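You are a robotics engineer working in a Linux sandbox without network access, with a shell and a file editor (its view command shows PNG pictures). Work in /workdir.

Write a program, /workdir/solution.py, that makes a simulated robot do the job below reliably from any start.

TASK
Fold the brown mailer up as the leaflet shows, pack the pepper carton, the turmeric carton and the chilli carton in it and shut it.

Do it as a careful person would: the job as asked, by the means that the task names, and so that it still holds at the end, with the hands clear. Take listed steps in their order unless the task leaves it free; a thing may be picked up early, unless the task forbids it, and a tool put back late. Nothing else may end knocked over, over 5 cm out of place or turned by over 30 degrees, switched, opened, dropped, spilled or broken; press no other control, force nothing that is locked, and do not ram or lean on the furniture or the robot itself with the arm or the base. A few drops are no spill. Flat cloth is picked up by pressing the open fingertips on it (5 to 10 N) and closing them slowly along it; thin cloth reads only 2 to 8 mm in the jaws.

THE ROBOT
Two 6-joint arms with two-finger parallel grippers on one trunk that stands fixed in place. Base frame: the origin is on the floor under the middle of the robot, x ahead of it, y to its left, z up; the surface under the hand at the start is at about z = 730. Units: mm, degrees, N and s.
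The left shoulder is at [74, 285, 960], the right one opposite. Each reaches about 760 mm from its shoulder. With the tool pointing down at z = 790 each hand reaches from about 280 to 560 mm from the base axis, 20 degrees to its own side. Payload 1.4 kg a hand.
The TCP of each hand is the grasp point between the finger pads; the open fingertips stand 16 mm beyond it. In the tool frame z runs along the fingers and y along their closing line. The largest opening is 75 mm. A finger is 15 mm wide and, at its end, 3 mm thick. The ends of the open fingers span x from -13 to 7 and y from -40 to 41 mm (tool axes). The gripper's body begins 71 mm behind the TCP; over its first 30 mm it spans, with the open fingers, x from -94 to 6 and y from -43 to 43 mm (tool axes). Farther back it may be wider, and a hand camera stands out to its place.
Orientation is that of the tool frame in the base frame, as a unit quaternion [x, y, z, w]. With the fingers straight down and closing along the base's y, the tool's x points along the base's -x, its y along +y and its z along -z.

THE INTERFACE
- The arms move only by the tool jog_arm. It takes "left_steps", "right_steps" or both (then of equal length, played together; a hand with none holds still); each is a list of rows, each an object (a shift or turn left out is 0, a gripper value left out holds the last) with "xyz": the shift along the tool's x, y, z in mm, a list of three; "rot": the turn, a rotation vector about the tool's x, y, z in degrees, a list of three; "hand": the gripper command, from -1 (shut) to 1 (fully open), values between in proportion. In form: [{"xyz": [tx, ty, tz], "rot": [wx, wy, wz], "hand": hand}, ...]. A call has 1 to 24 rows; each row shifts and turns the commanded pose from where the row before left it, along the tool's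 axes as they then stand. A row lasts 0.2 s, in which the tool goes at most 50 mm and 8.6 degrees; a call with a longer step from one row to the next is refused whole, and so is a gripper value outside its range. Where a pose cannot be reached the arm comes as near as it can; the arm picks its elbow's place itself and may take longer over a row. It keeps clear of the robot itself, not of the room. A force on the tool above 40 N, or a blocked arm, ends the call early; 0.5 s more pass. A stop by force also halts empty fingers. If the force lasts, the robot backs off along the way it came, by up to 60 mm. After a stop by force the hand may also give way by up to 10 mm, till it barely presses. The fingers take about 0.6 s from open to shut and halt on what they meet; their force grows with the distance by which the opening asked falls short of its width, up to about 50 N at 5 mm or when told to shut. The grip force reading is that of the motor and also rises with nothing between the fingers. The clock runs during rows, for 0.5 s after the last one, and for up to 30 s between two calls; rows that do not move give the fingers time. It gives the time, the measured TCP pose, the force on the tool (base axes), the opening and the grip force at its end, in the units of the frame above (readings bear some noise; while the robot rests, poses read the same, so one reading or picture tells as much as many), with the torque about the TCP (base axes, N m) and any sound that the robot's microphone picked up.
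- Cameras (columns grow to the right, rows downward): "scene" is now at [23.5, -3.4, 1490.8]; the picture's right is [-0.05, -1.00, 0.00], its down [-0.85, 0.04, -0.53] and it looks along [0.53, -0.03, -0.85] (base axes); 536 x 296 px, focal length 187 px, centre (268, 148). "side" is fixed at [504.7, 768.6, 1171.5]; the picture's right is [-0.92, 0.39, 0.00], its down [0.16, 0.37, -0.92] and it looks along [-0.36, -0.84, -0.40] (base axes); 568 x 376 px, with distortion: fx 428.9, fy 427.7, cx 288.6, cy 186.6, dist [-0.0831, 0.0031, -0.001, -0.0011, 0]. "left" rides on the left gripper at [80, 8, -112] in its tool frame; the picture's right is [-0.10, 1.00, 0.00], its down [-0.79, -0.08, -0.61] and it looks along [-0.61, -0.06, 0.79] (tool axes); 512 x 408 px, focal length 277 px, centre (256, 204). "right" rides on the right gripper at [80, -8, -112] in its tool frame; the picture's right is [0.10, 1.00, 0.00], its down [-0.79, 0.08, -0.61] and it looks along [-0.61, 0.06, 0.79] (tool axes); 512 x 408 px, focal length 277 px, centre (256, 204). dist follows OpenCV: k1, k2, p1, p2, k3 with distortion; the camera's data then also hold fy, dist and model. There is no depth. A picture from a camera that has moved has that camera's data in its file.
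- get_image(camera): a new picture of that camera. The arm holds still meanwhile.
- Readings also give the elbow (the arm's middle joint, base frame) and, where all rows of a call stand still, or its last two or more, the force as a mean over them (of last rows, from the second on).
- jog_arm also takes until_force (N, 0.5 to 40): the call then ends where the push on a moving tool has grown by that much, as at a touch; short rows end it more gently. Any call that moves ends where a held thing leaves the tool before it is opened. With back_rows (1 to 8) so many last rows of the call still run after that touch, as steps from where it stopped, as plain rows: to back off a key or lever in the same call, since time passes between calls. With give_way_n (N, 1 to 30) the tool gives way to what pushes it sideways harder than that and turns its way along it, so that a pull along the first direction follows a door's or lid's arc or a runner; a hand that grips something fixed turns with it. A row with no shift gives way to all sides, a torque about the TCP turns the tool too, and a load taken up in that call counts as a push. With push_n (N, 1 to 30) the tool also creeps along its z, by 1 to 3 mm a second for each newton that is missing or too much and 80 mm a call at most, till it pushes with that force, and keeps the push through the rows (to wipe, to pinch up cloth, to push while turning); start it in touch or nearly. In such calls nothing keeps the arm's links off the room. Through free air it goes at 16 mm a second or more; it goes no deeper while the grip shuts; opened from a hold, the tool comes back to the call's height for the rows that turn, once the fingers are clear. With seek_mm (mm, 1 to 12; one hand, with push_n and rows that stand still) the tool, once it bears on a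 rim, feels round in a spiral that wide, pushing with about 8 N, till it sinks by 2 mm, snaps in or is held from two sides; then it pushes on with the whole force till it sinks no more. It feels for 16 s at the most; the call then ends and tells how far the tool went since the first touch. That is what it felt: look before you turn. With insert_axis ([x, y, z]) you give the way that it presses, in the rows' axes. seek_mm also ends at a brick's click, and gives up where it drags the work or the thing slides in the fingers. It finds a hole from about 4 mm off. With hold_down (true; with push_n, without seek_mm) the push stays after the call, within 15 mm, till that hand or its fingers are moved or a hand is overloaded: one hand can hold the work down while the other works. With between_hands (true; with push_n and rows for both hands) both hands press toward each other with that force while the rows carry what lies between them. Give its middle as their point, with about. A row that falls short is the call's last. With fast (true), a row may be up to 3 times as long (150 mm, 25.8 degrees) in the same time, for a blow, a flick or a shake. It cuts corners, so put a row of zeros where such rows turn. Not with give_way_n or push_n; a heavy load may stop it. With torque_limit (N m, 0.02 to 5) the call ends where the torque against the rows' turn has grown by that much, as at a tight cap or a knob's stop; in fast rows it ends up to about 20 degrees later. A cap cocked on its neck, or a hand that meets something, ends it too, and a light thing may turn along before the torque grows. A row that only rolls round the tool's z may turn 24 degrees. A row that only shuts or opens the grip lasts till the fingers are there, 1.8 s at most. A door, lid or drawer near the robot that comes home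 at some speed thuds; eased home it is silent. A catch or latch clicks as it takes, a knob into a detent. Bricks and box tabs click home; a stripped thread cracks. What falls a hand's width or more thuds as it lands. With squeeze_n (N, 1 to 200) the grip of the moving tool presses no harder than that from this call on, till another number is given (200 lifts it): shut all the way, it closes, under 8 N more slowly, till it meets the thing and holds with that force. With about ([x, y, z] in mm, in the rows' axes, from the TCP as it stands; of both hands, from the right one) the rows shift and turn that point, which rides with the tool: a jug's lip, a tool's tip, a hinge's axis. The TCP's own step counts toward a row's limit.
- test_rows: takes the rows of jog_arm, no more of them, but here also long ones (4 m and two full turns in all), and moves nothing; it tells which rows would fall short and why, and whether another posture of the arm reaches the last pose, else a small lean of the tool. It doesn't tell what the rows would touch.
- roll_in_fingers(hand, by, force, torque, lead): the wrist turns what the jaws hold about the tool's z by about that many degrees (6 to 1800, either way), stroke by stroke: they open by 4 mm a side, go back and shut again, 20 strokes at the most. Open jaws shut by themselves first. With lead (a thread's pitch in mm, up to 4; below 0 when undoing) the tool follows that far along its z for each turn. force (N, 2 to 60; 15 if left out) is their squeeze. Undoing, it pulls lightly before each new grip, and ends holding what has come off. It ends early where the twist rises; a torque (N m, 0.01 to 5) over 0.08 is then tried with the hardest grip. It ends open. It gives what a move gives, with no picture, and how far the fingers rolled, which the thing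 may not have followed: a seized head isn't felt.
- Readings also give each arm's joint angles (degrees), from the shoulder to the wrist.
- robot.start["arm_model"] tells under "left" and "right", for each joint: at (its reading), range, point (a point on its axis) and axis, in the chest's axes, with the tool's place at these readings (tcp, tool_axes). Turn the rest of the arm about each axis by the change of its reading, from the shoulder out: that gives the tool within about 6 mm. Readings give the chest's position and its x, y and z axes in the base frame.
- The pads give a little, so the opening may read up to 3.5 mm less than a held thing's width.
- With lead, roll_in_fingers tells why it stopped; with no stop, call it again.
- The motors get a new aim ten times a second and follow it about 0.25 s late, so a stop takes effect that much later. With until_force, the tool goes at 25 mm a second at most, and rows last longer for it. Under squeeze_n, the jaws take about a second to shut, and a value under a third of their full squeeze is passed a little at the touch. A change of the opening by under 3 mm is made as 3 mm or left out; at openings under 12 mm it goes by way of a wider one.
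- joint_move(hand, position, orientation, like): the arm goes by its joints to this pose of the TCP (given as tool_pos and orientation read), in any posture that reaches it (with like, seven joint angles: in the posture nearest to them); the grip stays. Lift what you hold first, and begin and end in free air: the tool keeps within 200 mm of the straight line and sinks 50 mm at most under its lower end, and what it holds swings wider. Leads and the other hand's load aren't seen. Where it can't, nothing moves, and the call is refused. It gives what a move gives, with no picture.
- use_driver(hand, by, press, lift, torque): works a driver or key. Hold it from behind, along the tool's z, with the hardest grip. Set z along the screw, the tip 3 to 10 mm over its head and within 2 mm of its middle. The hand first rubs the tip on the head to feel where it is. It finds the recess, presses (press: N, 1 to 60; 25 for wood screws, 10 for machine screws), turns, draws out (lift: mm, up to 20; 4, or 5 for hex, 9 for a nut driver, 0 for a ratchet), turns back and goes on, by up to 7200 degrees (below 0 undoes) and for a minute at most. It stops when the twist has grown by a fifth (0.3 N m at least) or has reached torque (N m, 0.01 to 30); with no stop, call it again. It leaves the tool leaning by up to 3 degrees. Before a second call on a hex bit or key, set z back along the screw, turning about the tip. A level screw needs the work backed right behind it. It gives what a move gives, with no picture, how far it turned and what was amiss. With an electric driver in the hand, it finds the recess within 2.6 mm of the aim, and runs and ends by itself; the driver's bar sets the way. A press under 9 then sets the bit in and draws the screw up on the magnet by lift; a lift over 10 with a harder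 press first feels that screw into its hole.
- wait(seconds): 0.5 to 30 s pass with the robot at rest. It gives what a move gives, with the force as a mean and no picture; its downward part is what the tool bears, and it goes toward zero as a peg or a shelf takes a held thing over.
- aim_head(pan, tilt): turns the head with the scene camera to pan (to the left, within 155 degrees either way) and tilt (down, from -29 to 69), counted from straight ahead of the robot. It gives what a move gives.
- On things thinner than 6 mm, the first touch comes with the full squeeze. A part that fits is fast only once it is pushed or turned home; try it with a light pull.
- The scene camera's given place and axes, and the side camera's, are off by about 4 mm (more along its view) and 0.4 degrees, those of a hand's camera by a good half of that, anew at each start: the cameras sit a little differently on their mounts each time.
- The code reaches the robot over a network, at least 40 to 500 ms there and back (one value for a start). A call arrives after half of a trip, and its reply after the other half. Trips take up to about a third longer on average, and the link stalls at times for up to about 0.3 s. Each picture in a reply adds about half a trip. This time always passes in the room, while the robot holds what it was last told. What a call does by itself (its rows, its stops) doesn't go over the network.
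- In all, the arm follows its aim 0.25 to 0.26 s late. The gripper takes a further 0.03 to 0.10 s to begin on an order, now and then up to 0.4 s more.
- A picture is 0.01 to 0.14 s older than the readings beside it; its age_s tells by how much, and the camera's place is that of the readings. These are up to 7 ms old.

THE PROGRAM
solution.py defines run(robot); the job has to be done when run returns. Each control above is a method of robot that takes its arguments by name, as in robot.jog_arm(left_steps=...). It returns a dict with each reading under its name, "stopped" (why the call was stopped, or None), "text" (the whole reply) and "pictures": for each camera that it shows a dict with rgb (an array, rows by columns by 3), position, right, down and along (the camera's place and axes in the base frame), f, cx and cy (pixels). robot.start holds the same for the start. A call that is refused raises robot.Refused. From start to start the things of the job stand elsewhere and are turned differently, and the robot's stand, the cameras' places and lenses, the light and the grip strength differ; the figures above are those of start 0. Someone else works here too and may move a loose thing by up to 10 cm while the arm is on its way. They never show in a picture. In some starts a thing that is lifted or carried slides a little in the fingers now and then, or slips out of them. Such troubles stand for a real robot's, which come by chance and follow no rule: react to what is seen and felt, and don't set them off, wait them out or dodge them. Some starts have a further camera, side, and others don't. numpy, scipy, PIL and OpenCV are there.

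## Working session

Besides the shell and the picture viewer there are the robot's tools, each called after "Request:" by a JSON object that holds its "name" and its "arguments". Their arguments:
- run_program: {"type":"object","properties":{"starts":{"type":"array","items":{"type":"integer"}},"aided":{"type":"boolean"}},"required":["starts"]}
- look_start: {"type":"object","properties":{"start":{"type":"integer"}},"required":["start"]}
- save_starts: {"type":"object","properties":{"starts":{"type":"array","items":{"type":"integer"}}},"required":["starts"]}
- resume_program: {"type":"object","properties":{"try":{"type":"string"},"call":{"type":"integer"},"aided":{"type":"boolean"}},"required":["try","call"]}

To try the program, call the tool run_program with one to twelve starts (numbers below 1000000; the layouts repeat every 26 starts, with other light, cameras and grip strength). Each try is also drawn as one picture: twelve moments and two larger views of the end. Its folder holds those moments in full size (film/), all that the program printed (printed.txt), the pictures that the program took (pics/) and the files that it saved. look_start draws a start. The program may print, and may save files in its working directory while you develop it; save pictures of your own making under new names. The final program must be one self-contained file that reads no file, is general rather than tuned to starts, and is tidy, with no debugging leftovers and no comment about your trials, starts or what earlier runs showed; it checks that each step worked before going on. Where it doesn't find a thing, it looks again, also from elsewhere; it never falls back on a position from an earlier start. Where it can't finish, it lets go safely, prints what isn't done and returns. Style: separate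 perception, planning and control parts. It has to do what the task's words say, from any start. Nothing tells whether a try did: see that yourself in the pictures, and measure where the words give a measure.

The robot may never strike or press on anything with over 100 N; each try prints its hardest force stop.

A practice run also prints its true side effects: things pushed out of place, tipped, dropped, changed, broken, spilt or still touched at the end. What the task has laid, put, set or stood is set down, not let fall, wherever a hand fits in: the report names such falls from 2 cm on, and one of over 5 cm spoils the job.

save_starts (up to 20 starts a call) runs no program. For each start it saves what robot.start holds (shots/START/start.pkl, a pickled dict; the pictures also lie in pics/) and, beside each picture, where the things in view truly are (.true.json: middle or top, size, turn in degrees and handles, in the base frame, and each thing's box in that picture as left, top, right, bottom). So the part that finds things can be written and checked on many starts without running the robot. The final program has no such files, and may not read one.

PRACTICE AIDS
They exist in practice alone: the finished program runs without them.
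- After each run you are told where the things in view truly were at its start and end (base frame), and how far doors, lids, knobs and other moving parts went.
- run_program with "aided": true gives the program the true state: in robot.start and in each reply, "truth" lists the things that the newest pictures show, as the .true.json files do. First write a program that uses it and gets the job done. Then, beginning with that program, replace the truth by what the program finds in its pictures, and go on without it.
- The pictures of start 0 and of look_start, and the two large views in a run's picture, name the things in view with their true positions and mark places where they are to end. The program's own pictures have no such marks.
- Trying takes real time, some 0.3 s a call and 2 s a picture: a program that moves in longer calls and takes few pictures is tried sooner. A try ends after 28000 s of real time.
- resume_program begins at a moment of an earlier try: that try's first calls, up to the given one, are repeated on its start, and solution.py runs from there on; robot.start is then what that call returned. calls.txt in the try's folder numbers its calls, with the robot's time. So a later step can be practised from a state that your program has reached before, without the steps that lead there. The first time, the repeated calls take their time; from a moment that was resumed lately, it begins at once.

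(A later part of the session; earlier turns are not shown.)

```bash
cd /workdir && cat src/job.py
```

```text
class Worker:
    """The moves and looks that all steps are made of."""
    FLAT_VIEWS = [((62, 40, 0), (8, -12), -60, 310), ((95, 40, 0), (5, -14), 0, 270), ((62, 40, 0), (20, 10), -90, 240),
                  ((62, 40, 0), (45, -5), -90, 260), ((62, 40, 0), (12, -33), -96, 250), ((62, 40, 0), (35, 0), -140, 260),
                  ((62, 40, 0), (32, 0), 0, 250)]
    BOX_VIEWS = [((40, 15, 45), (14, -20), -55, 300), ((30, 15, 45), (42, -8), -20, 290), ((35, 15, 45), (16, -36), -96, 290),
                 ((45, 15, 45), (45, -8), -90, 290)]
    HIGH_VIEW = ((60, 10, 0), (10, -14), -55, 420)

    def __init__(self, robot):
        self.robot, self.world, self.driver = robot, World(), Driver(robot)
        self.arms, self.move = self.driver.arms, self.driver.move
        self.eyes, self.strokes = Eyes(robot, self.arms, self.world), Strokes(self.world)
        self.router, self.stager = Router(self.arms, self.world), Stager(self.arms, self.world)
        self.holder = self.carried = None

    def reach(self, goals):
        goals = {side: self.arms[side].nearest(goal) for side, goal in goals.items()}
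        try:
            moves = self.router.plan(goals)
        except NoWay:
            if len(goals) < 2:
                raise
            self.reach({RIGHT: self.stager.at_rest(RIGHT)})
            moves = self.router.plan(goals)
        for paths in moves:
            self.driver.play(paths)
            for side in paths:
                self.arms[side].aim = goals[side]

    def stroke(self, side, keys, speed=60.0, rest=0):
        if min(self.stager.gap({side: key.aim, -side: self.arms[-side].aim}) for key in keys) < 3:
            raise NoWay('the other hand is in the way')
        self.eyes.tracker.loosen(**{crease: 9.0 for key in keys for crease in key.angles})
        self.move({side: [key.aim for key in keys]}, speed, rest)
        for key in keys:
            self.world.angles.update(key.angles)

    def press(self, side, aim, others=None):
        """One hand presses the card down, while the other may go to its place."""
        self.reach({side: aim.backed(20), **(others or {})})
        self.move({side: [aim.backed(3), aim]}, 45)

    def shift(self, side, shifts, through=()):
        """Moves a hand by the first of these shifts that it reaches."""
        arm = self.arms[side]
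        aims = [(through[-1] if through else arm.aim).moved(shift) for shift in shifts]
        self.move({side: [*through, next((aim for aim in aims if arm.margin(aim) > 1), aims[-1])]}, 110)

    def withdraw(self, side, way, through=()):
        """Draws a hand back along its fingers, or more upwards where it has to."""
        along = (through[-1] if through else self.arms[side].aim).R[:, 2]
        self.shift(side, [part * way * unit(lift * Z - along) for part in (1, 0.6, 0.3) for lift in (0, 1, 9)], through)

    def let_go(self, side, opening=30.0):
        arm = self.arms[side]
        if self.holder == side:
            self.holder = None
            self.eyes.tracker.loosen(front=6)
        self.withdraw(side, 50, [arm.aim.backed(0), arm.aim.backed(0).opened(max(opening, arm.aim.opening))])

    def go_to_view(self, view, sides, frame=None):
        """Brings these hands to a viewpoint, and tells which of them got there."""
        frame = level(*self.world.mailer[:2, 3], -90, BOARD_Z) if frame is None else frame
        frame[0, 3] = max(frame[0, 3], 300)
        goals = {side: self.stager.viewpoint(side, frame, *view) for side in sides}
        for some in [sides] + [[side] for side in sides if len(sides) > 1]:
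            if self.stager.gap({side: goals[side] if side in some else arm.aim for side, arm in self.arms.items()}) > 20:
                with suppress(NoWay):
                    self.reach({side: goals[side] for side in some})
                    return some
        return []

    def free_hands(self):
        return [side for side in self.arms if side != self.holder]

    def views(self):
        return self.BOX_VIEWS if self.world.angles['back'] > 30 else self.FLAT_VIEWS[:4]

    def look(self, shift=6.0, turn=3.0, views=None, or_else=None):
        """Looks at the mailer with the free hands, from more viewpoints where the first ones do not bear the model out."""
        tracker, pictures = self.eyes.tracker, []
        tracker.loosen(shift, turn, **dict.fromkeys(CREASES, 1.5))
        for view in views or self.views():
            pictures = (pictures + [self.eyes.picture(side) for side in self.go_to_view(view, self.free_hands())])[-2:]
            if len(pictures) > 1:
                if tracker.update(pictures, False, or_else):
                    return pictures
                tracker.loosen(6, 3)
                if tracker.update(pictures, True, or_else):
                    return pictures
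        raise Trouble('the mailer is not where it was')

    def calibrate(self, views):
        """Looks at the resting mailer from several postures, to learn where the hands truly are."""
        pictures = []
        for view in views:
            taken = [self.eyes.picture(side) for side in self.go_to_view(view, self.free_hands())]
            pictures += [picture for picture in taken if self.eyes.tracker.update([picture])]
        if len({picture.arm.side for picture in pictures}) < 2:
            raise Trouble('the hands do not see the mailer')
        return pictures

    def survey(self):
        """Finds the mailer from the head, with the hands out of the way."""
        self.reach({side: self.stager.aside(side) for side in self.arms})
        for pan, tilt in ((0, 58), (-20, 50), (20, 66)):
            self.robot.aim_head(pan=pan, tilt=tilt)
            scene = self.eyes.picture()
            if (self.eyes.find_blank if self.world.angles['back'] < 30 else self.eyes.find_mailer)(scene):
                return scene
        raise Trouble('the mailer is not found')

    def recover(self):
        """Frees the hands and finds the mailer again, from high above it or from the head."""
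        for ask_head in (False, True, True):
            try:
                self.clear_hands()
                if ask_head:
                    self.survey()
                self.look(12, 6, [self.HIGH_VIEW])
                return self.look(3, 2)
            except Trouble as trouble:
                print(f'While looking again: {trouble}.')
        raise Failure('finding the mailer again')

    def clear_hands(self):
        """Sets down what is carried, lets go and lifts both hands over all that may stand on the board."""
        if self.carried:
            (side, aim), self.carried = self.carried, None
            if self.arms[side].width > 34:
                self.reach({side: aim.moved(72 * Z)})
                self.move({side: aim.backed(0)}, 60)
        for side in sorted(self.arms, key=lambda side: side == self.holder):
            arm = self.arms[side]
            arm.carry()
            if self.stager.room(side, arm.aim, self.world.obstacles()) < 25 or arm.where(TIP)[2] < BOARD_Z + 70:
                with suppress(Trouble):
                    self.let_go(side, 45 if side == self.holder or arm.width > 0.6 else 0)
        self.holder = None
        for side, arm in self.arms.items():
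            if (rise := BOARD_Z + 200 - arm.where(TIP)[2]) > 10:
                with suppress(Trouble):
                    self.shift(side, [part * rise * (Z - side * out * Y) for part in (1, 0.7, 0.4) for out in (0.3, 0)])

    def give_up(self):
        try:
            self.clear_hands()
        except (Trouble, self.robot.Refused) as trouble:
            print(f'The hands are not clear: {trouble}.')

    def ensure(self, what, done, action, tries=3):
        """Acts until the pictures show that a step is done."""
        for _ in range(tries):
            if done():
                return
            try:
                action()
            except Trouble as trouble:
                print(f'While {what}: {trouble}.')
                self.recover()
        if not done():
            raise Failure(what)


class Job(Worker):
    """The steps of the leaflet, in their order."""
    LEANING_SLOPE, LID_SLOPE, TUCK_SLOPE = 73.0, 94.0, 118.0
    SPRUNG_LID = dict(lid=46.0, tuck=58.0)
    row_closed = False

    def work(self):
        angles = self.world.angles
        self.get_ready()
        self.ensure('folding the front wall up', lambda: angles['front'] > 55, self.fold_front)
        self.ensure('lifting the lid', lambda: angles['back'] > 35, self.lift_lid)
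        self.ensure('folding the back wall up', lambda: angles['back'] > 78, self.fold_back)
        for side in (LEFT, RIGHT):
            self.fold_ears(side)
        for side in (RIGHT, LEFT):
            self.ensure('rolling the side walls in', lambda: self.world.locked(side), lambda: self.roll_side(side), 4)
        for name in CartonFinder.COLOURS:
            self.ensure(f'packing the {name} carton', lambda: name in self.world.packed, lambda: self.pack(name), 5)
        self.ensure('pushing the cartons together', lambda: self.row_closed, self.close_row, 4)
        self.ensure('shutting the lid', self.is_shut, self.shut_lid)

    def get_ready(self):
        self.ensure('looking for the blank', lambda: self.eyes.tracker.knows_arms(), self.first_look)

    def first_look(self):
        pictures = [self.survey()]
        pictures += [picture for side in self.arms if self.eyes.tracker.update([picture := self.eyes.picture(side)])]
        self.eyes.find_cartons(pictures + self.calibrate(self.FLAT_VIEWS[:2]))

    def lay_blank(self, goal):
        def placed():
            off = apply(self.world.mailer, self.stager.CORNER) - apply(goal, self.stager.CORNER)
            return abs(off @ self.world.board[:3, 1]) < 5 and np.linalg.norm(off) < 18 and abs(heading(inv(goal) @ self.world.mailer)) < 5

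        self.ensure('clearing the board', lambda: not self.stager.in_the_way(goal), lambda: self.clear_way(goal), 8)
        self.ensure('laying the blank straight', placed, lambda: self.drag(goal), 8)

    def clear_way(self, goal):
        name = self.stager.in_the_way(goal)[0]
        side = self.stager.nearer_hand(name)
        self.pull_carton(side, name, self.stager.free_spot(side, name, self.stager.taken_ground(goal)))

    def drag(self, goal):
        end, ways = self.stager.drag(goal)
        self.reach({side: way[0].moved(21 * Z) for side, way in ways.items()})
        pressing = {side: [replace(aim, force=-11 * Z) for aim in way] for side, way in ways.items()}
        self.move({side: [way[0].moved(2 * Z)] + pressing[side] for side, way in ways.items()}, 45, rest=1)
        for _ in range(4):
            lags = {side: (way[-1].point - self.arms[side].where()) * [1, 1, 0] for side, way in ways.items()}
            if max(map(np.linalg.norm, lags.values())) < 3:
                break
            self.move({side: replace(arm.aim, point=arm.aim.point + 0.9 * lags[side]) for side, arm in self.arms.items()}, 45, rest=1)
        self.move({side: [pressing[side][-1], way[-1].moved(25 * Z)] for side, way in ways.items()}, 100)
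        self.world.mailer = end
        self.look(8, 4)

    def fold_front(self):
        self.lay_blank(self.stager.edge_place())
        if not self.eyes.tracker.knows_arms(closely=True):
            self.calibrate(self.FLAT_VIEWS[1:])
        under, over, away = self.strokes.front_wall()
        self.press(LEFT, self.strokes.press(LEFT, -10, 24, (30, 15), -44), {RIGHT: under[0].aim})
        self.stroke(RIGHT, under[1:], 40)
        self.stroke(RIGHT, over, rest=1)
        self.stroke(RIGHT, away, 100)
        self.withdraw(LEFT, 40)
        self.look()

    def pinch_wall(self, side, u, lean):
        """Takes the front wall between the fingers, follows its edge up and draws the mailer to its work place."""
        grip, front = self.strokes.wall_grip(side, u, lean), np.radians(self.world.angles['front'])
        slack, drop = 52 * np.cos(front), 52 * (1 - np.sin(front))
        around = grip.moved(-slack / 2 * self.world.mailer[:3, 1] - drop * Z).opened(34 + abs(slack))
        self.reach({side: around.backed(48 + drop), -side: self.stager.at_rest(-side)})
        self.holder = side
        self.move({side: [around, grip]}, rest=2)
        if self.arms[side].width < 0.6:
            raise Trouble('the front wall is not between the fingers')
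        place = self.stager.work_place()
        self.move({side: self.strokes.wall_grip(side, u, lean, place)}, 40)
        self.world.mailer = place
        self.eyes.tracker.settle(front=90.0)

    def release_wall(self):
        """Lets the front wall go; it leans out until a side wall holds its ear."""
        if self.holder:
            self.let_go(self.holder, 40)
            self.world.angles['front'] = 86.0 if any(map(self.world.locked, self.arms)) else 68.0

    def hold_wall(self, side):
        """Pinches the front wall, sets the mailer on its work place and holds it down there."""
        if self.holds_wall(side):
            return
        self.release_wall()
        self.pinch_wall(side, 49 if self.world.locked(side) else 56, 36)
        self.move({side: replace(self.arms[side].aim, force=-8 * Z)}, 40)
        if self.world.angles['outer' + SUFFIX[-side]] < 25:
            self.eyes.tracker.loosen(**{ear + SUFFIX[-side]: 7 for ear in ('fear', 'bear') if self.world.angles[ear + SUFFIX[-side]] > 30})
        self.look(8, 4)
        if not self.holds_wall(side):
            raise Trouble('the front wall has slid in the fingers')

    def holds_wall(self, side):
        u, v, _ = apply(inv(self.world.mailer), self.arms[side].where())
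        return self.holder == side and self.arms[side].width > 0.6 and abs(v + 46) < 9 and 30 < side * u < 78

    def square_up(self):
        """Brings the mailer back to its work place if it has strayed."""
        off = inv(self.stager.work_place()) @ self.world.mailer
        if np.hypot(*off[:2, 3]) > 55 or abs(heading(off)) > 6:
            self.hold_wall(LEFT)
            self.release_wall()
            self.look()

    def lift_lid(self):
        """Tips the blank to get a finger under the lid, and gives the back wall its first fold."""
        if self.stager.cramped():
            self.lay_blank(self.stager.work_place())
        self.pinch_wall(LEFT, 40, 15)
        self.look(8, 4)
        strokes, grip, wing = self.strokes, self.arms[LEFT].aim, max(self.world.angles['wingR'], 10)
        beside = [strokes.under_lid(*point).aim for point in ((142, 150, 22), (138, 150, 7), (100 if wing < 20 else 68, 150, 6))]
        self.reach({RIGHT: beside[0]})
        self.move({LEFT: [strokes.tipped(grip, LEFT, 10)] * 2, RIGHT: beside[1:]})
        self.move({LEFT: [grip, grip.opened(30), grip.opened(30).moved(44 * Z)]})
        self.holder = None
        self.press(LEFT, strokes.press(LEFT, 66, -8, (40, -6), -140))
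        self.world.angles.update(front=74, back=5, lid=1, wingR=wing)
        self.eyes.tracker.loosen(5, 2, back=2, lid=2, wingR=2.9)
        self.eyes.tracker.update([self.eyes.picture(RIGHT)])
        self.stroke(RIGHT, strokes.lid_lift(), 80)
        self.withdraw(LEFT, 50)
        self.look(8, 4)

    def fold_back(self):
        self.square_up()
        rise, over, away = self.strokes.back_wall()
        self.press(LEFT, self.strokes.flap_press(LEFT), {RIGHT: rise[0].aim})
        self.stroke(RIGHT, rise[1:], 80)
        self.stroke(RIGHT, over, 40)
        self.driver.wait(5)
        self.stroke(RIGHT, away, 100)
        self.withdraw(LEFT, 50)
        self.world.angles.update(front=64, bearL=-15, bearR=-15)
        self.eyes.tracker.loosen(front=9, bearL=9, bearR=9)
        self.look(10, 5)

    def open_ears(self, side):
        return [wall for wall in ('back', 'front') if self.world.angles[wall[0] + 'ear' + SUFFIX[side]] < 72]

    def fold_ears(self, side):
        self.ensure('folding the ears in', lambda: not self.open_ears(side), lambda: self.fold_ear(side), 6)

    def fold_ear(self, side):
        self.hold_wall(-side)
        for wall in self.open_ears(side)[:1]:
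            keys, away = self.strokes.ear(side, wall)
            self.reach({side: keys[0].aim.backed(35)})
            self.stroke(side, keys, 70, rest=2)
            self.stroke(side, away, 100)
            self.eyes.tracker.loosen(**{'wing' + SUFFIX[side]: 6})
            self.look(4, 2.5)
            if wall in self.open_ears(side):
                self.release_wall()

    def stand_back(self, side):
        """Takes the lid, pushes the back wall upright with it and leans it back out of the way."""
        self.hold_wall(-side)
        self.take_lid(side)
        self.world.angles.update(back=90, lid=-5)
        upright, push = self.strokes.lid_grip(side, self.LEANING_SLOPE), 0 if self.world.locked(-side) else 6
        self.move({side: [upright, replace(upright, force=self.world.mailer[:3, :3] @ [0, -push, -3])]}, 40)
        self.driver.wait(3)
        self.move({side: [upright, upright.opened(40), upright.opened(40).backed(90)]}, 70)
        self.world.angles['wing' + SUFFIX[side]] = 6
        self.eyes.tracker.loosen(back=6 * bool(push), lid=9, wingR=6, wingL=6)
        self.look(3, 2)

    def roll_side(self, side):
        strokes, angles = self.strokes, self.world.angles
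        self.hold_wall(-side)
        if angles['outer' + SUFFIX[side]] < 25:
            self.fold_ears(side)
        self.ensure('standing the back wall up', lambda: self.world.free_to_roll(side), lambda: self.stand_back(side))
        self.hold_wall(-side)
        held, (under, roll, shut) = self.arms[-side].aim, strokes.side_wall(side)
        if angles['outer' + SUFFIX[side]] > 25:
            over = strokes.over_wall(side)
            self.reach({side: over[0].aim})
            self.stroke(side, over[1:] + roll[-1:])
        else:
            self.reach({side: under[0]})
            tipping = [strokes.tipped(held, -side, 8)] * 2 + [held.backed(0), held]
            self.move({side: under[1:] + [roll[0].aim, roll[1].aim], -side: tipping}, 50)
            self.stroke(side, roll[2:], 70)
        self.stroke(side, shut, 40, rest=1)
        self.release_wall()
        self.shift(-side, [side * way * Y + 10 * Z for way in (110, 80, 55)])
        clicked = self.latch_wall(side)
        self.eyes.tracker.loosen(wingR=9, wingL=9, back=9)
        self.look(10, 5)
        if clicked and self.world.locked(side):
            folds = dict(outer=89.5, top=87, inner=93, fear=89.5, bear=89.5)
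            self.eyes.tracker.settle(**{name + SUFFIX[side]: angle for name, angle in folds.items()})
            self.eyes.tracker.settle(**{wall: 89.5 for wall in ('front', 'back') if angles[wall] > 78})

    def latch_wall(self, side):
        """Shutting the tilted fingers lifts a side wall's tab over the base; tilting them on pushes it into its slot, with a click."""
        clamp, self.holder = self.strokes.wall_clamp, side
        self.driver.sounds()
        for first in (10, 14, 8, 18):
            self.move({side: [clamp(side, first, 30), clamp(side, first)]}, rest=2)
            for tilt in range(first + 8, 27, 4) if self.arms[side].width < 6 + 0.65 * first else ():
                if 'click' not in self.driver.heard:
                    self.move({side: clamp(side, tilt, force=(2, 0, -8))}, rest=1)
            self.move({side: self.arms[side].aim.backed(0).opened(30)}, 80)
            if clicked := 'click' in self.driver.sounds():
                break
        self.move({side: clamp(side, 0, 27).moved(side * 8 * self.world.mailer[:3, 0])}, 80)
        self.let_go(side)
        return clicked

    def see_carton(self, side, name):
        """Looks for a carton with one hand from where it is, then from above its last place, then from the head."""
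        if self.eyes.find_cartons([self.eyes.picture(side)], [name]).get(name, 99) < 3:
            return
        if name in self.world.cartons:
            place = self.world.cartons[name][:2, 3]
            for lean in (-15, -40, 15):
                if self.go_to_view(((0, 0, 10), (0, lean), -90, 290), [side], self.stager.facing(side, place)):
                    if self.eyes.find_cartons([self.eyes.picture(side)], [name]).get(name, 99) < 6:
                        return
        self.world.note_carton(name)
        self.eyes.find_cartons([self.survey()] + [self.eyes.picture(side) for side in self.arms], [name])
        if name not in self.world.cartons:
            raise Trouble(f'the {name} carton is not found')

    def still_there(self, side, name):
        expected = self.world.cartons[name][:3, 3].copy()
        self.see_carton(side, name)
        return np.linalg.norm(self.world.cartons[name][:3, 3] - expected) < 25

    def pull_carton(self, side, name, goal):
        """Draws a carton over the board towards a goal."""
        first, *_ = self.stager.carton_pull(side, name, goal)
        self.reach({side: self.stager.hovering(first), -side: self.stager.at_rest(-side)})
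        if not self.still_there(side, name):
            return
        first, last, end = self.stager.carton_pull(side, name, goal)
        self.reach({side: first.moved(25 * Z)})
        self.move({side: first}, 50, rest=1)
        self.move({side: [first.towards(last, 0.2)]}, 40)
        self.move({side: last}, 70, rest=1)
        off = last.moved(6 * unit(first.point - last.point))
        self.move({side: [off.moved(8 * Z), off.moved(25 * Z), self.stager.hovering(off)]}, 100)
        self.world.cartons[name][:2, 3] = end
        self.see_carton(side, name)

    def take_carton(self, name):
        """Grips a carton across its width, after drawing it to where that can be done. Gives the hand and its lean."""
        if name not in self.world.cartons:
            self.see_carton(RIGHT, name)
        for _ in range(9):
            side = self.stager.nearer_hand(name)
            self.reach({-side: self.stager.at_rest(-side)})
            if not (grip := self.stager.carton_grip(side, name)):
                self.pull_carton(side, name, self.stager.free_spot(side, name))
                continue
            self.reach({side: grip[1].moved(45 * Z)})
            if self.still_there(side, name) and (grip := self.stager.carton_grip(side, name)):
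                lean, aim = grip
                self.reach({side: aim.moved(25 * Z)})
                touching = replace(aim, force=-2.5 * Z)
                self.move({side: [aim.moved(9 * Z), aim.moved(4.5 * Z), aim, touching, touching.opened(30)]}, rest=2)
                if abs(self.arms[side].width - 38.5) > 3:
                    raise Trouble(f'the {name} carton is not between the fingers')
                return side, lean
        raise Trouble(f'the {name} carton cannot be taken')

    def pack(self, name):
        self.square_up()
        side, lean = self.take_carton(name)
        arm, tracker = self.arms[side], self.eyes.tracker
        self.world.note_carton(name)
        self.holder, self.carried = side, (side, arm.aim)
        self.move({side: arm.aim.moved(72 * Z)}, 100)
        arm.carry(self.stager.held_carton(lean))
        self.reach({side: self.stager.carton_place(side, lean)[0].moved(-35 * self.world.mailer[:3, 1])})
        tracker.loosen(3, 1.5)
        if not tracker.update([self.eyes.picture(side)]):
            self.look()
        home = self.lower_carton(side, lean)
        self.move({side: home}, 40, rest=1)
        self.holder = self.carried = None
        arm.carry()
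        aside = self.world.mailer[:3, 0] / 3
        self.move({side: [home.moved(max(width - 40, 0) * aside).opened(width) for width in (34, 34, 37, 37, 41, 41, 45)]}, rest=2)
        if len(self.world.packed) == 1:
            self.move({side: [arm.aim.backed(26), *self.stager.carton_shove(side)]}, 50)
        self.withdraw(side, 70)
        self.see_packed(name)

    def lower_carton(self, side, lean):
        """Lowers the carried carton to the mailer's floor, a little to one side if it lands on something."""
        for nudge in (0, 3.5, -3.5):
            over, down, home = self.stager.carton_place(side, lean, nudge)
            self.reach({side: over})
            self.move({side: [down.towards(over, 0.25), down]}, 50, rest=1)
            if self.arms[side].where()[2] < down.point[2] + 4.5:
                return home
            self.move({side: over}, 80)
        raise Trouble('the carton does not go down')

    def see_packed(self, name):
        """Looks into the mailer, from more viewpoints if the first do not show a carton."""
        for first in range(len(self.BOX_VIEWS)):
            pictures = self.look(4, 2, self.BOX_VIEWS[first:] + self.BOX_VIEWS[:first])
            if name in self.eyes.find_cartons(pictures, [name], 14):
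                return

    def close_row(self):
        """Pushes the cartons together from both side walls, to make room for the lid's wings.

        A finger that lands on a carton drags it off the wall instead, and has to come again."""
        finger, heights = self.strokes.row_finger, dict.fromkeys(self.arms, 23)
        self.reach({side: finger(side, 68, 32).backed(55) for side in self.arms})
        self.move({side: [finger(side, 68, 32), finger(side, 80, 28)] for side in self.arms})
        for _ in range(3):
            heights = {side: z if self.arms[side].bears_down() else z - 4 for side, z in heights.items()}
            self.move({side: finger(side, 80, z, push=3) for side, z in heights.items()}, 40, rest=1)
        landed = any(arm.bears_down() for arm in self.arms.values())
        ways = {side: self.strokes.row_squeeze(side, z) for side, z in heights.items()}
        self.move({side: squeeze for side, (squeeze, _) in ways.items()}, 30, rest=2)
        span = np.linalg.norm(self.arms[LEFT].where() - self.arms[RIGHT].where())
        self.move({side: away for side, (_, away) in ways.items()}, 80)
        self.eyes.find_cartons(self.look(4, 2), doubt=5)
        self.row_closed = not landed and span < 3 * CARTON[0] + 24 and len(self.world.packed) == len(CartonFinder.COLOURS)

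    def is_shut(self):
        return self.world.lid_slope() > 172

    def take_lid(self, side, others=None):
        strokes, slope = self.strokes, self.world.lid_slope()
        grip = replace(strokes.lid_grip(side, slope, 60), R=strokes.lid_grip(side, max(slope, 72)).R)
        self.reach({side: grip.backed(90), **(others or {})})
        self.move({side: [grip, strokes.lid_grip(side, max(slope, 76), 12), strokes.lid_grip(side, max(slope, 78))]}, 70, rest=2)
        if self.arms[side].width < 0.6:
            raise Trouble('the lid is not between the fingers')

    def tilt_lid(self, slope):
        self.world.mailer = self.stager.work_place()
        self.stroke(self.holder, [Key(self.strokes.lid_grip(self.holder, slope), {'lid': slope - self.world.angles['back']})], 50)

    def release_lid(self, side, slope):
        self.move({side: self.strokes.lid_release(side, slope)}, 70)
        wing = 'wing' + SUFFIX[side]
        self.world.angles[wing] = min(self.world.angles[wing], 98)

    def fold_wing(self, side):
        self.look()
        slope = self.world.lid_slope()
        keys = self.strokes.wing(side, slope)
        self.reach({side: keys[0].aim.backed(30)})
        self.stroke(side, keys[:4], 70)
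        self.stroke(side, keys[4:], 50, rest=2)
        if self.arms[side].width > 9:
            raise Trouble('the wing does not fold flat')
        return slope

    def shut_lid(self):
        self.fold_wings()
        opening = self.fold_tuck()
        strokes = self.strokes
        self.stroke(LEFT, [strokes.tuck(LEFT, slope, 118, opening, lean) for slope, lean in ((132, 12), (144, 22), (157, 30))], 40)
        self.stroke(LEFT, [strokes.lid_top(LEFT, *key) for key in ((159, 36, 10, 2), (165, 50, 0, 2), (180, 50, -5, 6))], 40, rest=2)
        self.withdraw(LEFT, 115)
        self.world.angles['lid'] = 90
        self.eyes.tracker.loosen(lid=9, tuck=9)
        self.look(8, 4, or_else=self.SPRUNG_LID)

    def fold_wings(self):
        """The left hand steadies the lid while the right one folds its wing; that one then holds the lid by it."""
        if self.world.lid_slope() > 112 or self.world.angles['wingL'] > 45:
            keys = self.strokes.lid_prop(LEFT, self.TUCK_SLOPE + 2)
            self.reach({LEFT: keys[0].aim.backed(60), RIGHT: self.stager.at_rest(RIGHT)})
            self.holder = LEFT
            self.stroke(LEFT, keys)
            self.fold_wing(RIGHT)
            self.withdraw(LEFT, 80)
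        else:
            self.square_up()
            self.take_lid(LEFT, {RIGHT: self.stager.at_rest(RIGHT)})
            self.holder = LEFT
            self.tilt_lid(self.LID_SLOPE)
            self.release_lid(LEFT, self.fold_wing(RIGHT))
        self.holder = RIGHT
        for _ in range(3):
            if self.world.angles['wingL'] < 84:
                self.tilt_lid(self.LID_SLOPE)
                self.release_lid(LEFT, self.fold_wing(LEFT))
            self.tilt_lid(self.TUCK_SLOPE)
            self.look(8, 4)
            if self.world.angles['wingL'] >= 84:
                return
        raise Trouble('the left wing does not stay in')

    def fold_tuck(self):
        """Folds the tuck over and pinches it against the lid till the wings stop it. Gives the fingers' opening."""
        tuck, slope = partial(self.strokes.tuck, LEFT, self.world.lid_slope()), self.world.lid_slope()
        self.reach({LEFT: tuck(-35, 44).aim})
        self.stroke(LEFT, [tuck(angle, 44, push=push) for angle, push in ((0, 0), (35, 2), (65, 3), (95, 4.5), (118, 5))])
        for opening in (34, 30, 26, 22, 18):
            self.stroke(LEFT, [tuck(118, opening, push=4)], rest=2)
            if self.arms[LEFT].squeeze > 1.8:
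                break
        self.stroke(LEFT, [tuck(118, opening)])
        self.release_lid(RIGHT, slope)
        self.holder = None
        self.reach({RIGHT: self.stager.at_rest(RIGHT)})
        return opening
```

```bash
cd /workdir && cat src/stage.py src/strokes.py
```

```text
def way_between(first, last, count):
    """Poses along a straight, evenly turning way over the board."""
    turn = wrap(heading(last) - heading(first))
    return [pose(rot(Z, turn * t) @ first[:3, :3], first[:3, 3] + (last - first)[:3, 3] * t) for t in np.linspace(0, 1, count)]


Pull = namedtuple('Pull', 'gap z opening longest cameras leans')


class Stager:
    """Picks places on the board, and how the hands stand there so that they keep clear of things and of the robot."""
    TIPS = 6
    BEST_PLACE, CORNER, OVERHANG = np.array([382.0, 4.0]), np.array([70.0, -87.0, 0.0]), 16.0
    SLOTS = [(-42, -47), (9, 9), (48, 46)]
    LANES = np.array([(u, v, 0) for u in range(100, 201, 20) for v in range(110, 191, 20)]
                     + [(s * u, v, 0) for s in (-1, 1) for u in range(190, 271, 20) for v in range(-45, 26, 14)])
    LEANS = [lean for lean in product(range(-60, 61, 12), range(-60, 37, 6)) if np.hypot(*lean) < 66]
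    UPRIGHT = [lean for lean in LEANS if np.hypot(*lean) < 33]
    RAKE = Pull(14, 6, 28, 999, (-90, 90), [(0, v) for v in range(-50, 51, 10)])
    HOOKS = Pull(16, 6, 0, 75, (0, 180), LEANS), Pull(9, 9, 0, 75, (0, 180), LEANS)
    PRESSES = [Pull(-inside, 17, 0, 90, (90, -90, 45, 135, 0, 180), leans) for leans, inside in product((UPRIGHT, LEANS), (19, 12))]

    def __init__(self, arms, world):
        self.arms, self.world = arms, world

    def room(self, side, aim, things):
        """The least clearance of an arm at an aim, its joints' limits included."""
        arm = self.arms[side]
        q = arm.solve(replace(aim, force=np.zeros(3)))
        margin = arm.kin.margin(q)
        if margin < -10:
            return 1.5 * margin
        solids = arm.solids(q, aim.opening)
        beads, sizes = solids.beads()
        each = solids.distances(things).min(1, initial=99)
        each[:self.TIPS] += 5
        floor = (self.world.headroom(beads) - sizes)[solids.owner >= self.TIPS].min() + 4
        return min(1.5 * margin, floor, (TRUNK.distances(beads) - sizes).min() - 8, each.min())

    def gap(self, aims):
        """How far the arms are apart at these aims."""
        right, left = (self.arms[side].solids(self.arms[side].solve(aims[side]), aims[side].opening) for side in (RIGHT, LEFT))
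        beads, sizes = left.beads()
        return (right.distances(beads) - sizes).min()

    def best_place(self, insets):
        """Where the mailer faces the robot, with a corner of its flat front wall one of these ways inside the board's near edge."""
        spots = [(along, inset - BOARD[1] / 2, 0) for along in range(-400, 401) for inset in insets]
        spots = (apply(self.world.board, np.array(spots)) - apply(level(0, 0, -90, 0), self.CORNER))[:, :2]
        return level(*spots[np.argmin((spots - self.BEST_PLACE) ** 2 @ [3, 1])], -90, BOARD_Z + 1)

    def cramped(self):
        """Whether the board's near edge lies under the robot's platform, where no finger gets at it."""
        return self.best_place([0])[0, 3] < 300

    def off_leaflet(self, frame, points):
        """A pose of the mailer, drawn back as far as these points of it need."""
        return pose(p=min(self.world.before_leaflet(points).min() - 8, 0) * self.world.board[:3, 1]) @ frame

    def edge_place(self):
        """Where a corner of the flat front wall overhangs the board: its near edge if that is free, else its far one."""
        if not self.cramped():
            return self.best_place([-self.OVERHANG])
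        along = apply(inv(self.world.board), [*self.BEST_PLACE, 0])[0]
        return self.world.board @ pose(rot(Z, 180), [along, BOARD[1] / 2 + self.CORNER[1] + 2, 1])

    def work_place(self):
        """Where the mailer faces the robot, with room behind it for its lid and for a hand."""
        if not self.cramped():
            return self.best_place(range(-25, 12, 3))
        best = level(*self.BEST_PLACE, -90, BOARD_Z + 1)
        return self.off_leaflet(best, apply(best, np.outer([236 if self.world.angles['back'] < 30 else 160], Y)))

    def taken_ground(self, goal):
        """Points on the board that the blank passes on its way to a goal, or the fingers as they slide under it there."""
        points = [self.world.card(frame) for frame in way_between(self.world.mailer, goal, 9)] + [apply(goal, self.LANES)]
        points.append(apply(self.work_place(), self.LANES[self.LANES[:, 1] < 100]))
        return cKDTree(np.concatenate(points)[:, :2])

    def in_the_way(self, goal):
        ground = self.taken_ground(goal)
        return [name for name, T in self.world.cartons.items() if ground.query(apply(T, CARTON_TOP)[:, :2])[0].min() < 14]

    def nearer_hand(self, name):
        return min(self.arms, key=lambda side: np.linalg.norm(self.arms[side].kin.base - self.world.cartons[name][:3, 3]))

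    def free_runs(self, name, spots):
        """What a carton lacks on its straight ways to these spots: room beside other things, and the board under it."""
        start = self.world.cartons[name][:2, 3]
        others = [apply(T, CARTON_TOP) for other, T in self.world.cartons.items() if other != name]
        things = cKDTree(np.concatenate([self.world.card()] + others)[:, :2])
        room = things.query(start + (spots - start)[:, None] * np.linspace(0.1, 1, 10)[:, None])[0]
        lacks = [42 - self.world.board_margin(spots), min(42, things.query(start)[0] - 4) - room.min(1)]
        return np.maximum(lacks, 0).sum(0), room[:, -1]

    def free_spot(self, side, name, ground=None):
        """A place on the board to which a carton can be drawn straight, and where the hand can take it however it lies."""
        spots = np.mgrid[200:720:10, -460:461:10].reshape(2, -1).T.astype(float)
        length, reach = (np.linalg.norm(spots - point[:2], axis=1) for point in (self.world.cartons[name][:, 3], self.arms[side].kin.base))
        lack, room = self.free_runs(name, spots)
        lack += np.maximum(30 - length, 0) + (np.maximum(60 - ground.query(spots)[0], 0) if ground else 0)
        ease = np.minimum(np.min([spots[:, 0] - 320, 515 - reach, room - 70], 0), 25)
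        return spots[np.argmax(ease * (0.3 if ground else 1) - 10 * lack - 0.06 * length)]

    def facing(self, side, point):
        """A frame on the board whose v points away from an arm's foot."""
        out = point[:2] - self.arms[side].kin.base[:2]
        return level(*point[:2], np.degrees(np.arctan2(out[1], out[0])) - 90, BOARD_Z)

    @staticmethod
    def hovering(aim):
        return aim.moved(25 * Z).backed(35).opened(60 - 30 * abs(aim.R[2, 1]))

    def fingertip(self, side, hand, spot, leans, things):
        """The room of a hand whose fingertips come down on a spot, and its aim, at the least of these leans that leaves enough."""
        best = -99, None
        for lean in sorted(leans, key=np.linalg.norm):
            aim = hand(*spot, lean=lean)
            if self.arms[side].margin(aim) > 3:
                room = min(self.room(side, at, things) for at in (aim, aim.moved(25 * Z), self.hovering(aim)))
                best = max(best, (min(room, 14) - 0.06 * np.linalg.norm(lean), aim), key=lambda option: option[0])
                if room > 12:
                    break
        return best

    def carton_pull(self, side, name, goal):
        """The first and last aims of a pull towards a goal, and where it leaves the carton.

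        Two fingertips rake it along from behind. Where they can't, one hooks it, or else presses on its top, for a short way."""
        carton, things = self.world.cartons[name], self.world.obstacles(but=name)
        whole = np.append(goal - carton[:2, 3], 0)
        pulls = [*product((self.RAKE, self.HOOKS[0], self.PRESSES[0]), [0]), *product(self.HOOKS, (0, 25, -25, 50, -50)), *product(self.PRESSES[1:], [0])]
        for (gap, z, opening, longest, cameras, leans), swerve in pulls:
            length, way = min(np.linalg.norm(whole), longest), rot(Z, swerve) @ unit(whole)
            frame, end = level(*carton[:2, 3], np.degrees(np.arctan2(way[1], way[0])) + 90, BOARD_Z), (carton[:3, 3] + length * way)[:2]
            if swerve and self.free_runs(name, end[None])[0] > 8:
                continue
            rim = apply(inv(frame) @ carton, CARTON_RIM)
            behind = rim[np.abs(rim[:, 0]) < 12 + opening / 2, 1].max() + gap if gap > 0 else rim[np.abs(rim[:, 0]) < 3, 1].min() - gap
            for camera in cameras:
                hand = Hand(frame, side, camera=camera, tip=LOWEST, opening=opening)
                room, first = self.fingertip(side, hand, (0, behind, z), leans, things)
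                if room > 1:
                    room, last = self.fingertip(side, hand, (0, min(behind, 22) - length, z), leans, things)
                if room > 1:
                    return *(replace(aim, force=-15 * (gap < 0) * Z) for aim in (first, last)), end
        raise Trouble(f'the {name} carton is out of reach')

    def carton_hold(self, side, frame, lean, opening):
        return Hand(frame, side, lean=(0, -lean), camera=-90, opening=opening)(0, -3, -3.5)

    def carton_grip(self, side, name):
        """How far the hand leans, and its aim, to take a carton across its width; None where there is no room for it."""
        things, options = self.world.obstacles(but=name), []
        for lean in (22, 27, 32, 37):
            for half in (0, 180):
                aim = self.carton_hold(side, self.world.cartons[name] @ pose(rot(Z, half)), lean, 66)
                room = min(self.room(side, aim.moved(z * Z), things) for z in (0, 45))
                options.append((min(room, 12) - 0.1 * abs(lean - 34), lean, aim))
        room, *grip = max(options, key=lambda option: option[0])
        return grip if room > 4 else None

    def held_carton(self, lean):
        """A gripped carton as a solid in the tool's frame."""
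        return inv(self.carton_hold(RIGHT, np.eye(4), lean, 0).pose()), CARTON / 2, 2.0

    def carton_place(self, side, lean, nudge=0.0):
        """Aims over the first free slot, down in it and at its end.

        The carton is tilted as far as it takes to keep the hand off the side walls and the lid."""
        down, home = max(self.SLOTS, key=lambda slot: min([abs(slot[1] - T[0, 3]) for T in self.world.packed.values()] + [30]))

        def hold(u, lift):
            roll, pitch = np.clip((abs(u) - 32) * 0.75, 0, 14), max(32 - lean, 0)
            frame = self.world.mailer @ pose(rot(Y, -np.sign(u) * roll) @ rot(X, pitch), [u, 6, 9.5 + lift + roll / 3 + pitch / 2])
            return self.carton_hold(side, frame, lean, 30)

        return hold(down + nudge, 72), hold(down + nudge, 1.5), hold(home, 0)

    def carton_shove(self, side):
        """The way of the shut fingers that push the second carton up to the first, to make room for the third."""
        shut = lambda u, z: self.carton_hold(side, self.world.mailer @ pose(p=[u, 10, z]), 32, 0)
        return [shut(43, 34), shut(43, 15), shut(16, 15), shut(16, 15), shut(23, 16)]

    def drag(self, goal):
        """The way of the blank in one stroke towards a goal, and of the two fingertips that press on it."""
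        first, turn = self.world.mailer, wrap(heading(goal) - heading(self.world.mailer))
        pivot = pose(p=[0, 60, 0])
        strokes = int(np.ceil(abs(turn) / 50 + 1e-6))
        frames = [F @ inv(pivot) for F in way_between(first @ pivot, goal @ pivot, 6 * strokes + 1)[:7]]
        frames = [first] + [self.off_leaflet(F, self.world.card(F)) for F in frames[1:]]
        across = frames[3][1, :3]
        ring = 12 * np.array([(np.cos(a), np.sin(a), 0) for a in np.arange(8) * np.pi / 4])
        things, options = [self.world.obstacles(frame=frames[k]) for k in (0, -1)], []
        for v, half, left, camera in product((0, 30, 60, 100, 140), (110, 90, 70), (0, 25, 50), (-70, -40)):
            spots = {s: v * Y + (left - s * half) * across for s in self.arms}
            if any((panel_at(spot + ring) < 0).any() for spot in spots.values()):
                continue
            ways = {s: [Hand(level(*apply(F, spot)[:2], -90, BOARD_Z + 1), s, (7, -6), camera, LOWEST)(0, 0, 1) for F in frames]
                    for s, spot in spots.items()}
            ends = [{s: way[k] for s, way in ways.items()} for k in (0, -1)]
            room = [min(self.room(s, aim, near), self.world.board_margin(aim.point) - 14) for end, near in zip(ends, things) for s, aim in end.items()]
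            room += [self.gap(end) - 18 for end in ends]
            options.append((min(*room, 12) + 0.06 * half - 0.01 * (v + left) - 0.002 * camera, ways))
        return frames[-1], max(options, key=lambda option: option[0])[1]

    def viewpoint(self, side, frame, spot, lean, camera, distance):
        """An aim at which a spot of a frame lies in the clear upper part of a hand's picture."""
        return Hand(frame, side, lean, camera, np.array([80, -8, -112]) + distance * unit([-0.36, 0.03, 0.93]), 75)(*spot)

    def aside(self, side):
        """A hand out of the head's view of the board."""
        return Hand(level(300, 0, -90, BOARD_Z), side, lean=(10, -10), opening=75)(430, -20, 240)

    def at_rest(self, side):
        """A hand beside the mailer, out of the other's way."""
        x, y = self.world.mailer[:2, 3]
        return Hand(level(max(x, 345), y, -90, BOARD_Z), side, lean=(20, -10), camera=-60, opening=75)(190, -30, 130)


@dataclass
class Key:
    """An aim of the working hand, and the crease angles to expect when it is there."""
    aim: Aim
    angles: dict = field(default_factory=dict)


def polar(hand, hinge, out):
    """Aims about a level crease: radius, fold angle and the push that the crease needs."""
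    hinge, out = np.array([*hinge, 0.0]), np.array([*out, 0.0])

    def at(radius, angle, push=0.0, **style):
        c, s = np.cos(np.radians(angle)), np.sin(np.radians(angle))
        return hand(*(hinge + radius * (c * out + s * Z)), force=push * (c * Z - s * out), **style)
    return at


class Strokes:
    """The ways of the fingers for each fold, laid out on the mailer as it was last seen.

    Card springs back to a little over half of its fold, so each crease is folded almost flat to leave it square."""
    CLAMP_Z = 20.0

    def __init__(self, world):
        self.world = world

    def hand(self, side, **style):
        """A hand on its own side of the mailer, whichever way that faces."""
        return Hand(self.world.mailer * [-np.sign(self.world.mailer[1, 0]), 1, 1, 1], side, **style)

    def press(self, side, u, v, lean, camera):
        return self.hand(side, lean=lean, camera=camera, tip=LOWEST)(u, v, 1, force=(0, 0, -15))

    def flap_press(self, side):
        """Both fingertips, wide apart, on a side flap: they keep the blank from turning."""
        return self.hand(side, lean=(40, 0), camera=0, tip=(7, 0, 16), opening=54)(160, 0, 1, force=(0, 0, -22))

    def wall_grip(self, side, u, lean, frame=None):
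        """The front wall between the fingers."""
        return Hand(self.world.mailer if frame is None else frame, side, (lean, 0), 0, (0, 0, 0))(u, -46, 37)

    def tipped(self, aim, side, angle):
        """An aim that rides with the mailer as this is tipped over its bottom edge on one side."""
        T = turn_about(apply(self.world.mailer, [side * 85, 0, 0]), self.world.mailer[:3, 1], side * angle)
        return replace(aim, point=apply(T, aim.point) + 2 * Z, R=T[:3, :3] @ aim.R, force=np.zeros(3))

    def front_wall(self):
        """Under the corner that overhangs the board; up and over; and back."""
        hand = self.hand(RIGHT, lean=(5, -16), camera=0, tip=(2, 0, 16))
        at = polar(hand, (70, -46), (0, -1))
        fold = lambda *angles: [Key(at(39, angle), {'front': angle}) for angle in angles]
        return ([Key(hand(70, -114, 18)), Key(hand(70, -112, -9)), Key(hand(70, -87, -8))] + fold(10, 32, 55),
                fold(75, 95, 115, 135, 148, 158), fold(140, 115, 90) + [Key(at(45, 60), {'front': 88})])

    def behind_back(self, radius, angle, push, lean, back, lid=0):
        at = polar(self.hand(RIGHT, camera=-90, tip=(4, 0, 16)), (52, 46), (0, 1))
        return Key(at(radius, angle, push, lean=lean), {'back': back, 'lid': lid})

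    def under_lid(self, u, v, z, lean=(54, -4), back=0, lid=0, wing=0):
        return Key(self.hand(RIGHT, lean=lean, camera=-90, tip=(4, 0, 16))(u, v, z), {'back': back, 'lid': lid, 'wingR': wing})

    def lid_lift(self):
        """From under the wing up to past square, back, and out to the right."""
        under, behind = self.under_lid, self.behind_back
        return [under(66, 149, 4.5, (54, -4), 10, 4, 40), under(54, 143, 26, (54, -2), 25, 8, 44), under(52, 128, 56, (53, 2), 38, 12, 40),
                under(52, 104, 76, (52, 6), 52, 16, 28), *self.back_rise(), behind(74, 114, 2.5, (36, 8), 110, 6), behind(76, 85, 0, (46, 12), 80),
                behind(78, 62, 0, (50, 10), 62), under(52, 114, 42, (52, 6), 53, 0, 23), under(150, 136, 40, (52, 2), 53, 0, 23)]

    def back_rise(self):
        behind = self.behind_back
        return [behind(78, 66, 2, (50, 10), 62, 12), behind(76, 85, 2.2, (46, 12), 80, 14), behind(75, 105, 2.5, (40, 10), 100, 10)]

    def back_wall(self):
        """In behind the back wall and up; over until the lid lies on the base; and away."""
        under, behind, back = self.under_lid, self.behind_back, self.world.angles['back']
        way_in = [under(150, 136, 40, (52, 2), back, 0, 23), behind(78, min(back - 20, 50), 0, (52, 6), back)]
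        over = [behind(56, 141, 4, (20, 3), 140, 6), behind(45, 151, 6, (14, 0), 150), behind(44, 155, 7, (12, 0), 154, -5)]
        away = [behind(48, 140, 0, (24, 5), 135), behind(46, 110, 0, (42, 10), 108), behind(44, 85, 0, (48, 14), 88), behind(44, 60, 0, (48, 14), 88),
                under(135, 78, 45, (48, 14), 88, 0, 18)]
        return way_in + self.back_rise() + [behind(72, 125, 3, (30, 6), 120, 8)], over, away

    def ear(self, side, wall):
        """A fingertip's way round an ear's crease, and away. The back wall gives, the less the lower its ear is pressed."""
        rest, ear, keys = self.world.angles[wall], wall[0] + 'ear', []
        if wall == 'front':
            table = [(-45, rest, (34, -73), (28, -3), 0), (0, rest, (36, -73), (32, -3), 0), (45, rest, (38, -73), (38, 0), 0),
                     (90, rest, (40, -73), (38, 0), 0), (130, rest, (41, -73), (34, 0), -10), (168, rest, (39, -73), (32, 0), -20)]
        else:
            start = min(self.world.angles[ear + SUFFIX[side]] - 28, -45)
            table = [(start, rest, (29, 61), (42, 8), -90), (0, rest + 2, (30, 61), (44, 4), -90), (45, 87, (34, 64), (54, -10), -100),
                     (90, 85, (34, 65), (56, -22), -111), (125, 80, (34, 60), (53, -35), -123), (166, 74, (34, 58), (51, -41), -128)]
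        for angle, tilt, (radius, v), lean, camera in table:
            frame = panel_frames({wall: tilt, ear + 'R': angle})[ear + 'R']
            aim = self.hand(side, lean=lean, camera=camera)(*apply(frame, [83 + radius, v, -4]), force=frame[:3, 2] * max(angle, 0) / 70)
            keys.append(Key(aim, {ear + SUFFIX[side]: max(angle, 0)}))
        return keys, [keys[4], Key(keys[4].aim.backed(60), {ear + SUFFIX[side]: 90, **({'back': 80} if wall == 'back' else {})})]

    def side_wall(self, side):
        """The inner finger's way under a side flap, up and over; then both fingers close on the double wall."""
        hand, S = self.hand(side, camera=-90, lean=(45, -10)), SUFFIX[side]

        def key(outer, over, lean, opening=0.0):
            frame = panel_frames({'outerR': outer, 'topR': over / 2, 'innerR': over / 2})['innerR']
            aim = hand(*apply(frame, [178, -6, -2]), force=frame[:3, 2] * min(over, 80) / 35, lean=lean, opening=opening, tip=(0, opening / 2 + 1, 16))
            return Key(aim, {'outer' + S: outer, 'top' + S: over / 2, 'inner' + S: over / 2})

        under = [hand(228, -10, 24), hand(214, -10, 7), hand(180, -8, 7)]
        roll = [key(8, 6, (45, -10)), key(22, 20, (45, -14)), key(45, 41, (42, -20)), key(68, 60, (34, -26), 20), key(85, 80, (24, -28), 50),
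                key(86, 110, (20, -28), 50)]
        shut = [Key(hand(79, -6, 27, lean=(10, -28), opening=26)), Key(self.wall_clamp(side, 0, 24), {'outer' + S: 90, 'top' + S: 88, 'inner' + S: 92})]
        return under, roll, shut

    def over_wall(self, side):
        """The inner finger's way onto a side wall that has sprung half open."""
        hand = self.hand(side, camera=-90, lean=(34, -28), opening=50, tip=(0, 26, 16))
        return [Key(hand(u, -6, z)) for u, z in ((98, 80), (92, 58), (55, 56))]

    def wall_clamp(self, side, tilt, opening=0, force=(0, 0, 0)):
        """A side wall between the fingers, which are tilted inwards: the outer one lies on its top, the inner one presses its foot."""
        slant = np.radians(tilt)
        beyond = (52 - self.CLAMP_Z) * np.tan(slant)
        u = 88 + beyond - max(opening, 8 + beyond) / 2 / np.cos(slant)
        return self.hand(side, camera=-90, lean=(-tilt, -28))(u, -6, self.CLAMP_Z, opening=opening, force=force)

    def row_finger(self, side, u, z, opening=44, push=0, lean=0):
        """The inner finger's pad, with a side wall between the open fingers."""
        return self.hand(side, camera=-90, lean=(lean, -32), opening=opening, tip=(0, opening / 2, 16))(u, 1, z, force=(push, 0, 0))

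    def row_squeeze(self, side, z):
        """The inner finger pushes the cartons off a side wall till the outer one meets it, and lets go. The right wing needs more room."""
        opening = 21 + 3 * side
        away = self.row_finger(side, 91 - opening, z + 13, 36)
        return self.row_finger(side, 85.5 - opening, z, opening, -4, 3), [self.row_finger(side, 89 - opening, z, 36), away, away.backed(65)]

    def lid_frame(self, slope, back=None):
        """The frame of the lid's crease: u along it, z along the lid and v out of its outer face."""
        back = np.radians(self.world.angles['back'] if back is None else back)
        return self.world.mailer @ pose(rot(X, slope - 90), [0, 46 + 52 * np.cos(back), 52 * np.sin(back)])

    def lid_hand(self, side, slope):
        return Hand(self.lid_frame(slope), side, lean=(70, 0), camera=0)

    def lid_grip(self, side, slope, opening=0.0):
        """The lid between the fingers, from its side."""
        return self.lid_hand(side, slope)(59, 0, 29, opening=opening)

    def lid_prop(self, side, upright):
        """A fingertip's way in under the tuck of a lid that leans over the mailer, and up with it."""
        tuck, slope = np.radians(self.world.angles['tuck']), self.world.lid_slope()
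        along, inward = np.array([0, -np.sin(tuck), np.cos(tuck)]), -np.array([0, np.cos(tuck), np.sin(tuck)])

        def key(slope, gap):
            spot = apply(self.lid_frame(slope), 90 * Z + 32 * along + gap * inward)
            aim = Hand(pose(self.world.mailer[:3, :3], spot), side, (74, -4), -90)(52, 0, 0)
            return Key(aim, {'lid': slope - self.world.angles['back']})

        return [key(slope, 24)] + [key(step, 9) for step in np.linspace(slope, min(slope, upright), 5)]

    def lid_release(self, side, slope):
        """The front finger gives way to the wing as it springs back, and the hand draws off sideways."""
        hand = self.lid_hand(side, slope)
        wide, out = hand(59, 2, 29, tip=(0, -28, 16), opening=56), hand.frame[:3, 1]
        return [hand(59, 0, 29), wide, wide.backed(45).moved(4 * out), wide.backed(75).moved(8 * out)]

    def wing(self, side, slope):
        """The back finger's way round a wing's crease; it ends with the wing squeezed flat onto the lid."""
        hand, wing = self.lid_hand(side, slope), 'wing' + SUFFIX[side]

        def key(angle, radius, opening):
            c, s = np.cos(np.radians(angle)), np.sin(np.radians(angle))
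            push = max(angle, 0) / 55 * (opening > 30)
            return Key(hand(77 + radius * c + 2 * s, 2 * c - radius * s, 44 - max(angle - 90, 0) / 7, force=(-push * s, -push * c, 0),
                            tip=(0, opening / 2 + 1, 16), opening=opening), {wing: max(angle, 0)})

        return [key(-40, 32, 50), key(0, 32, 50), key(45, 32, 52), key(90, 32, 56), key(125, 31, 52), key(150, 27, 34), key(165, 22, 16),
                Key(self.lid_grip(side, slope), {wing: 172})]

    def tuck(self, side, slope, tuck, opening, lean=0, push=0.0):
        """The front finger on the tuck's outer face, with the other finger behind the lid."""
        lid, c, s = self.lid_frame(slope), np.cos(np.radians(tuck)), np.sin(np.radians(tuck))
        point = apply(lid, [0, 2 * c - 33 * s, 90 + 33 * c + 2 * s])
        hand = Hand(pose(self.world.mailer[:3, :3] @ rot(X, lean), point), side, (25, 0), 0, (7, opening / 2 + 1, 16), opening)
        return Key(replace(hand(12, 0, 0), force=-push * lid[:3, :3] @ [0, c, s]), {'lid': slope - self.world.angles['back'], 'tuck': max(tuck, 0)})

    def lid_top(self, side, slope, opening, lean, force):
        """The back finger on the lid's outer face."""
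        frame = pose(self.world.mailer[:3, :3] @ rot(X, lean), apply(self.lid_frame(slope), [0, 1.5, 58]))
        aim = Hand(frame, side, (25, 0), 0, (7, -opening / 2 - 1, 16), opening)(12, 0, 0)
        return Key(replace(aim, force=-force * Z), {'lid': slope - self.world.angles['back'], 'tuck': 92})
```

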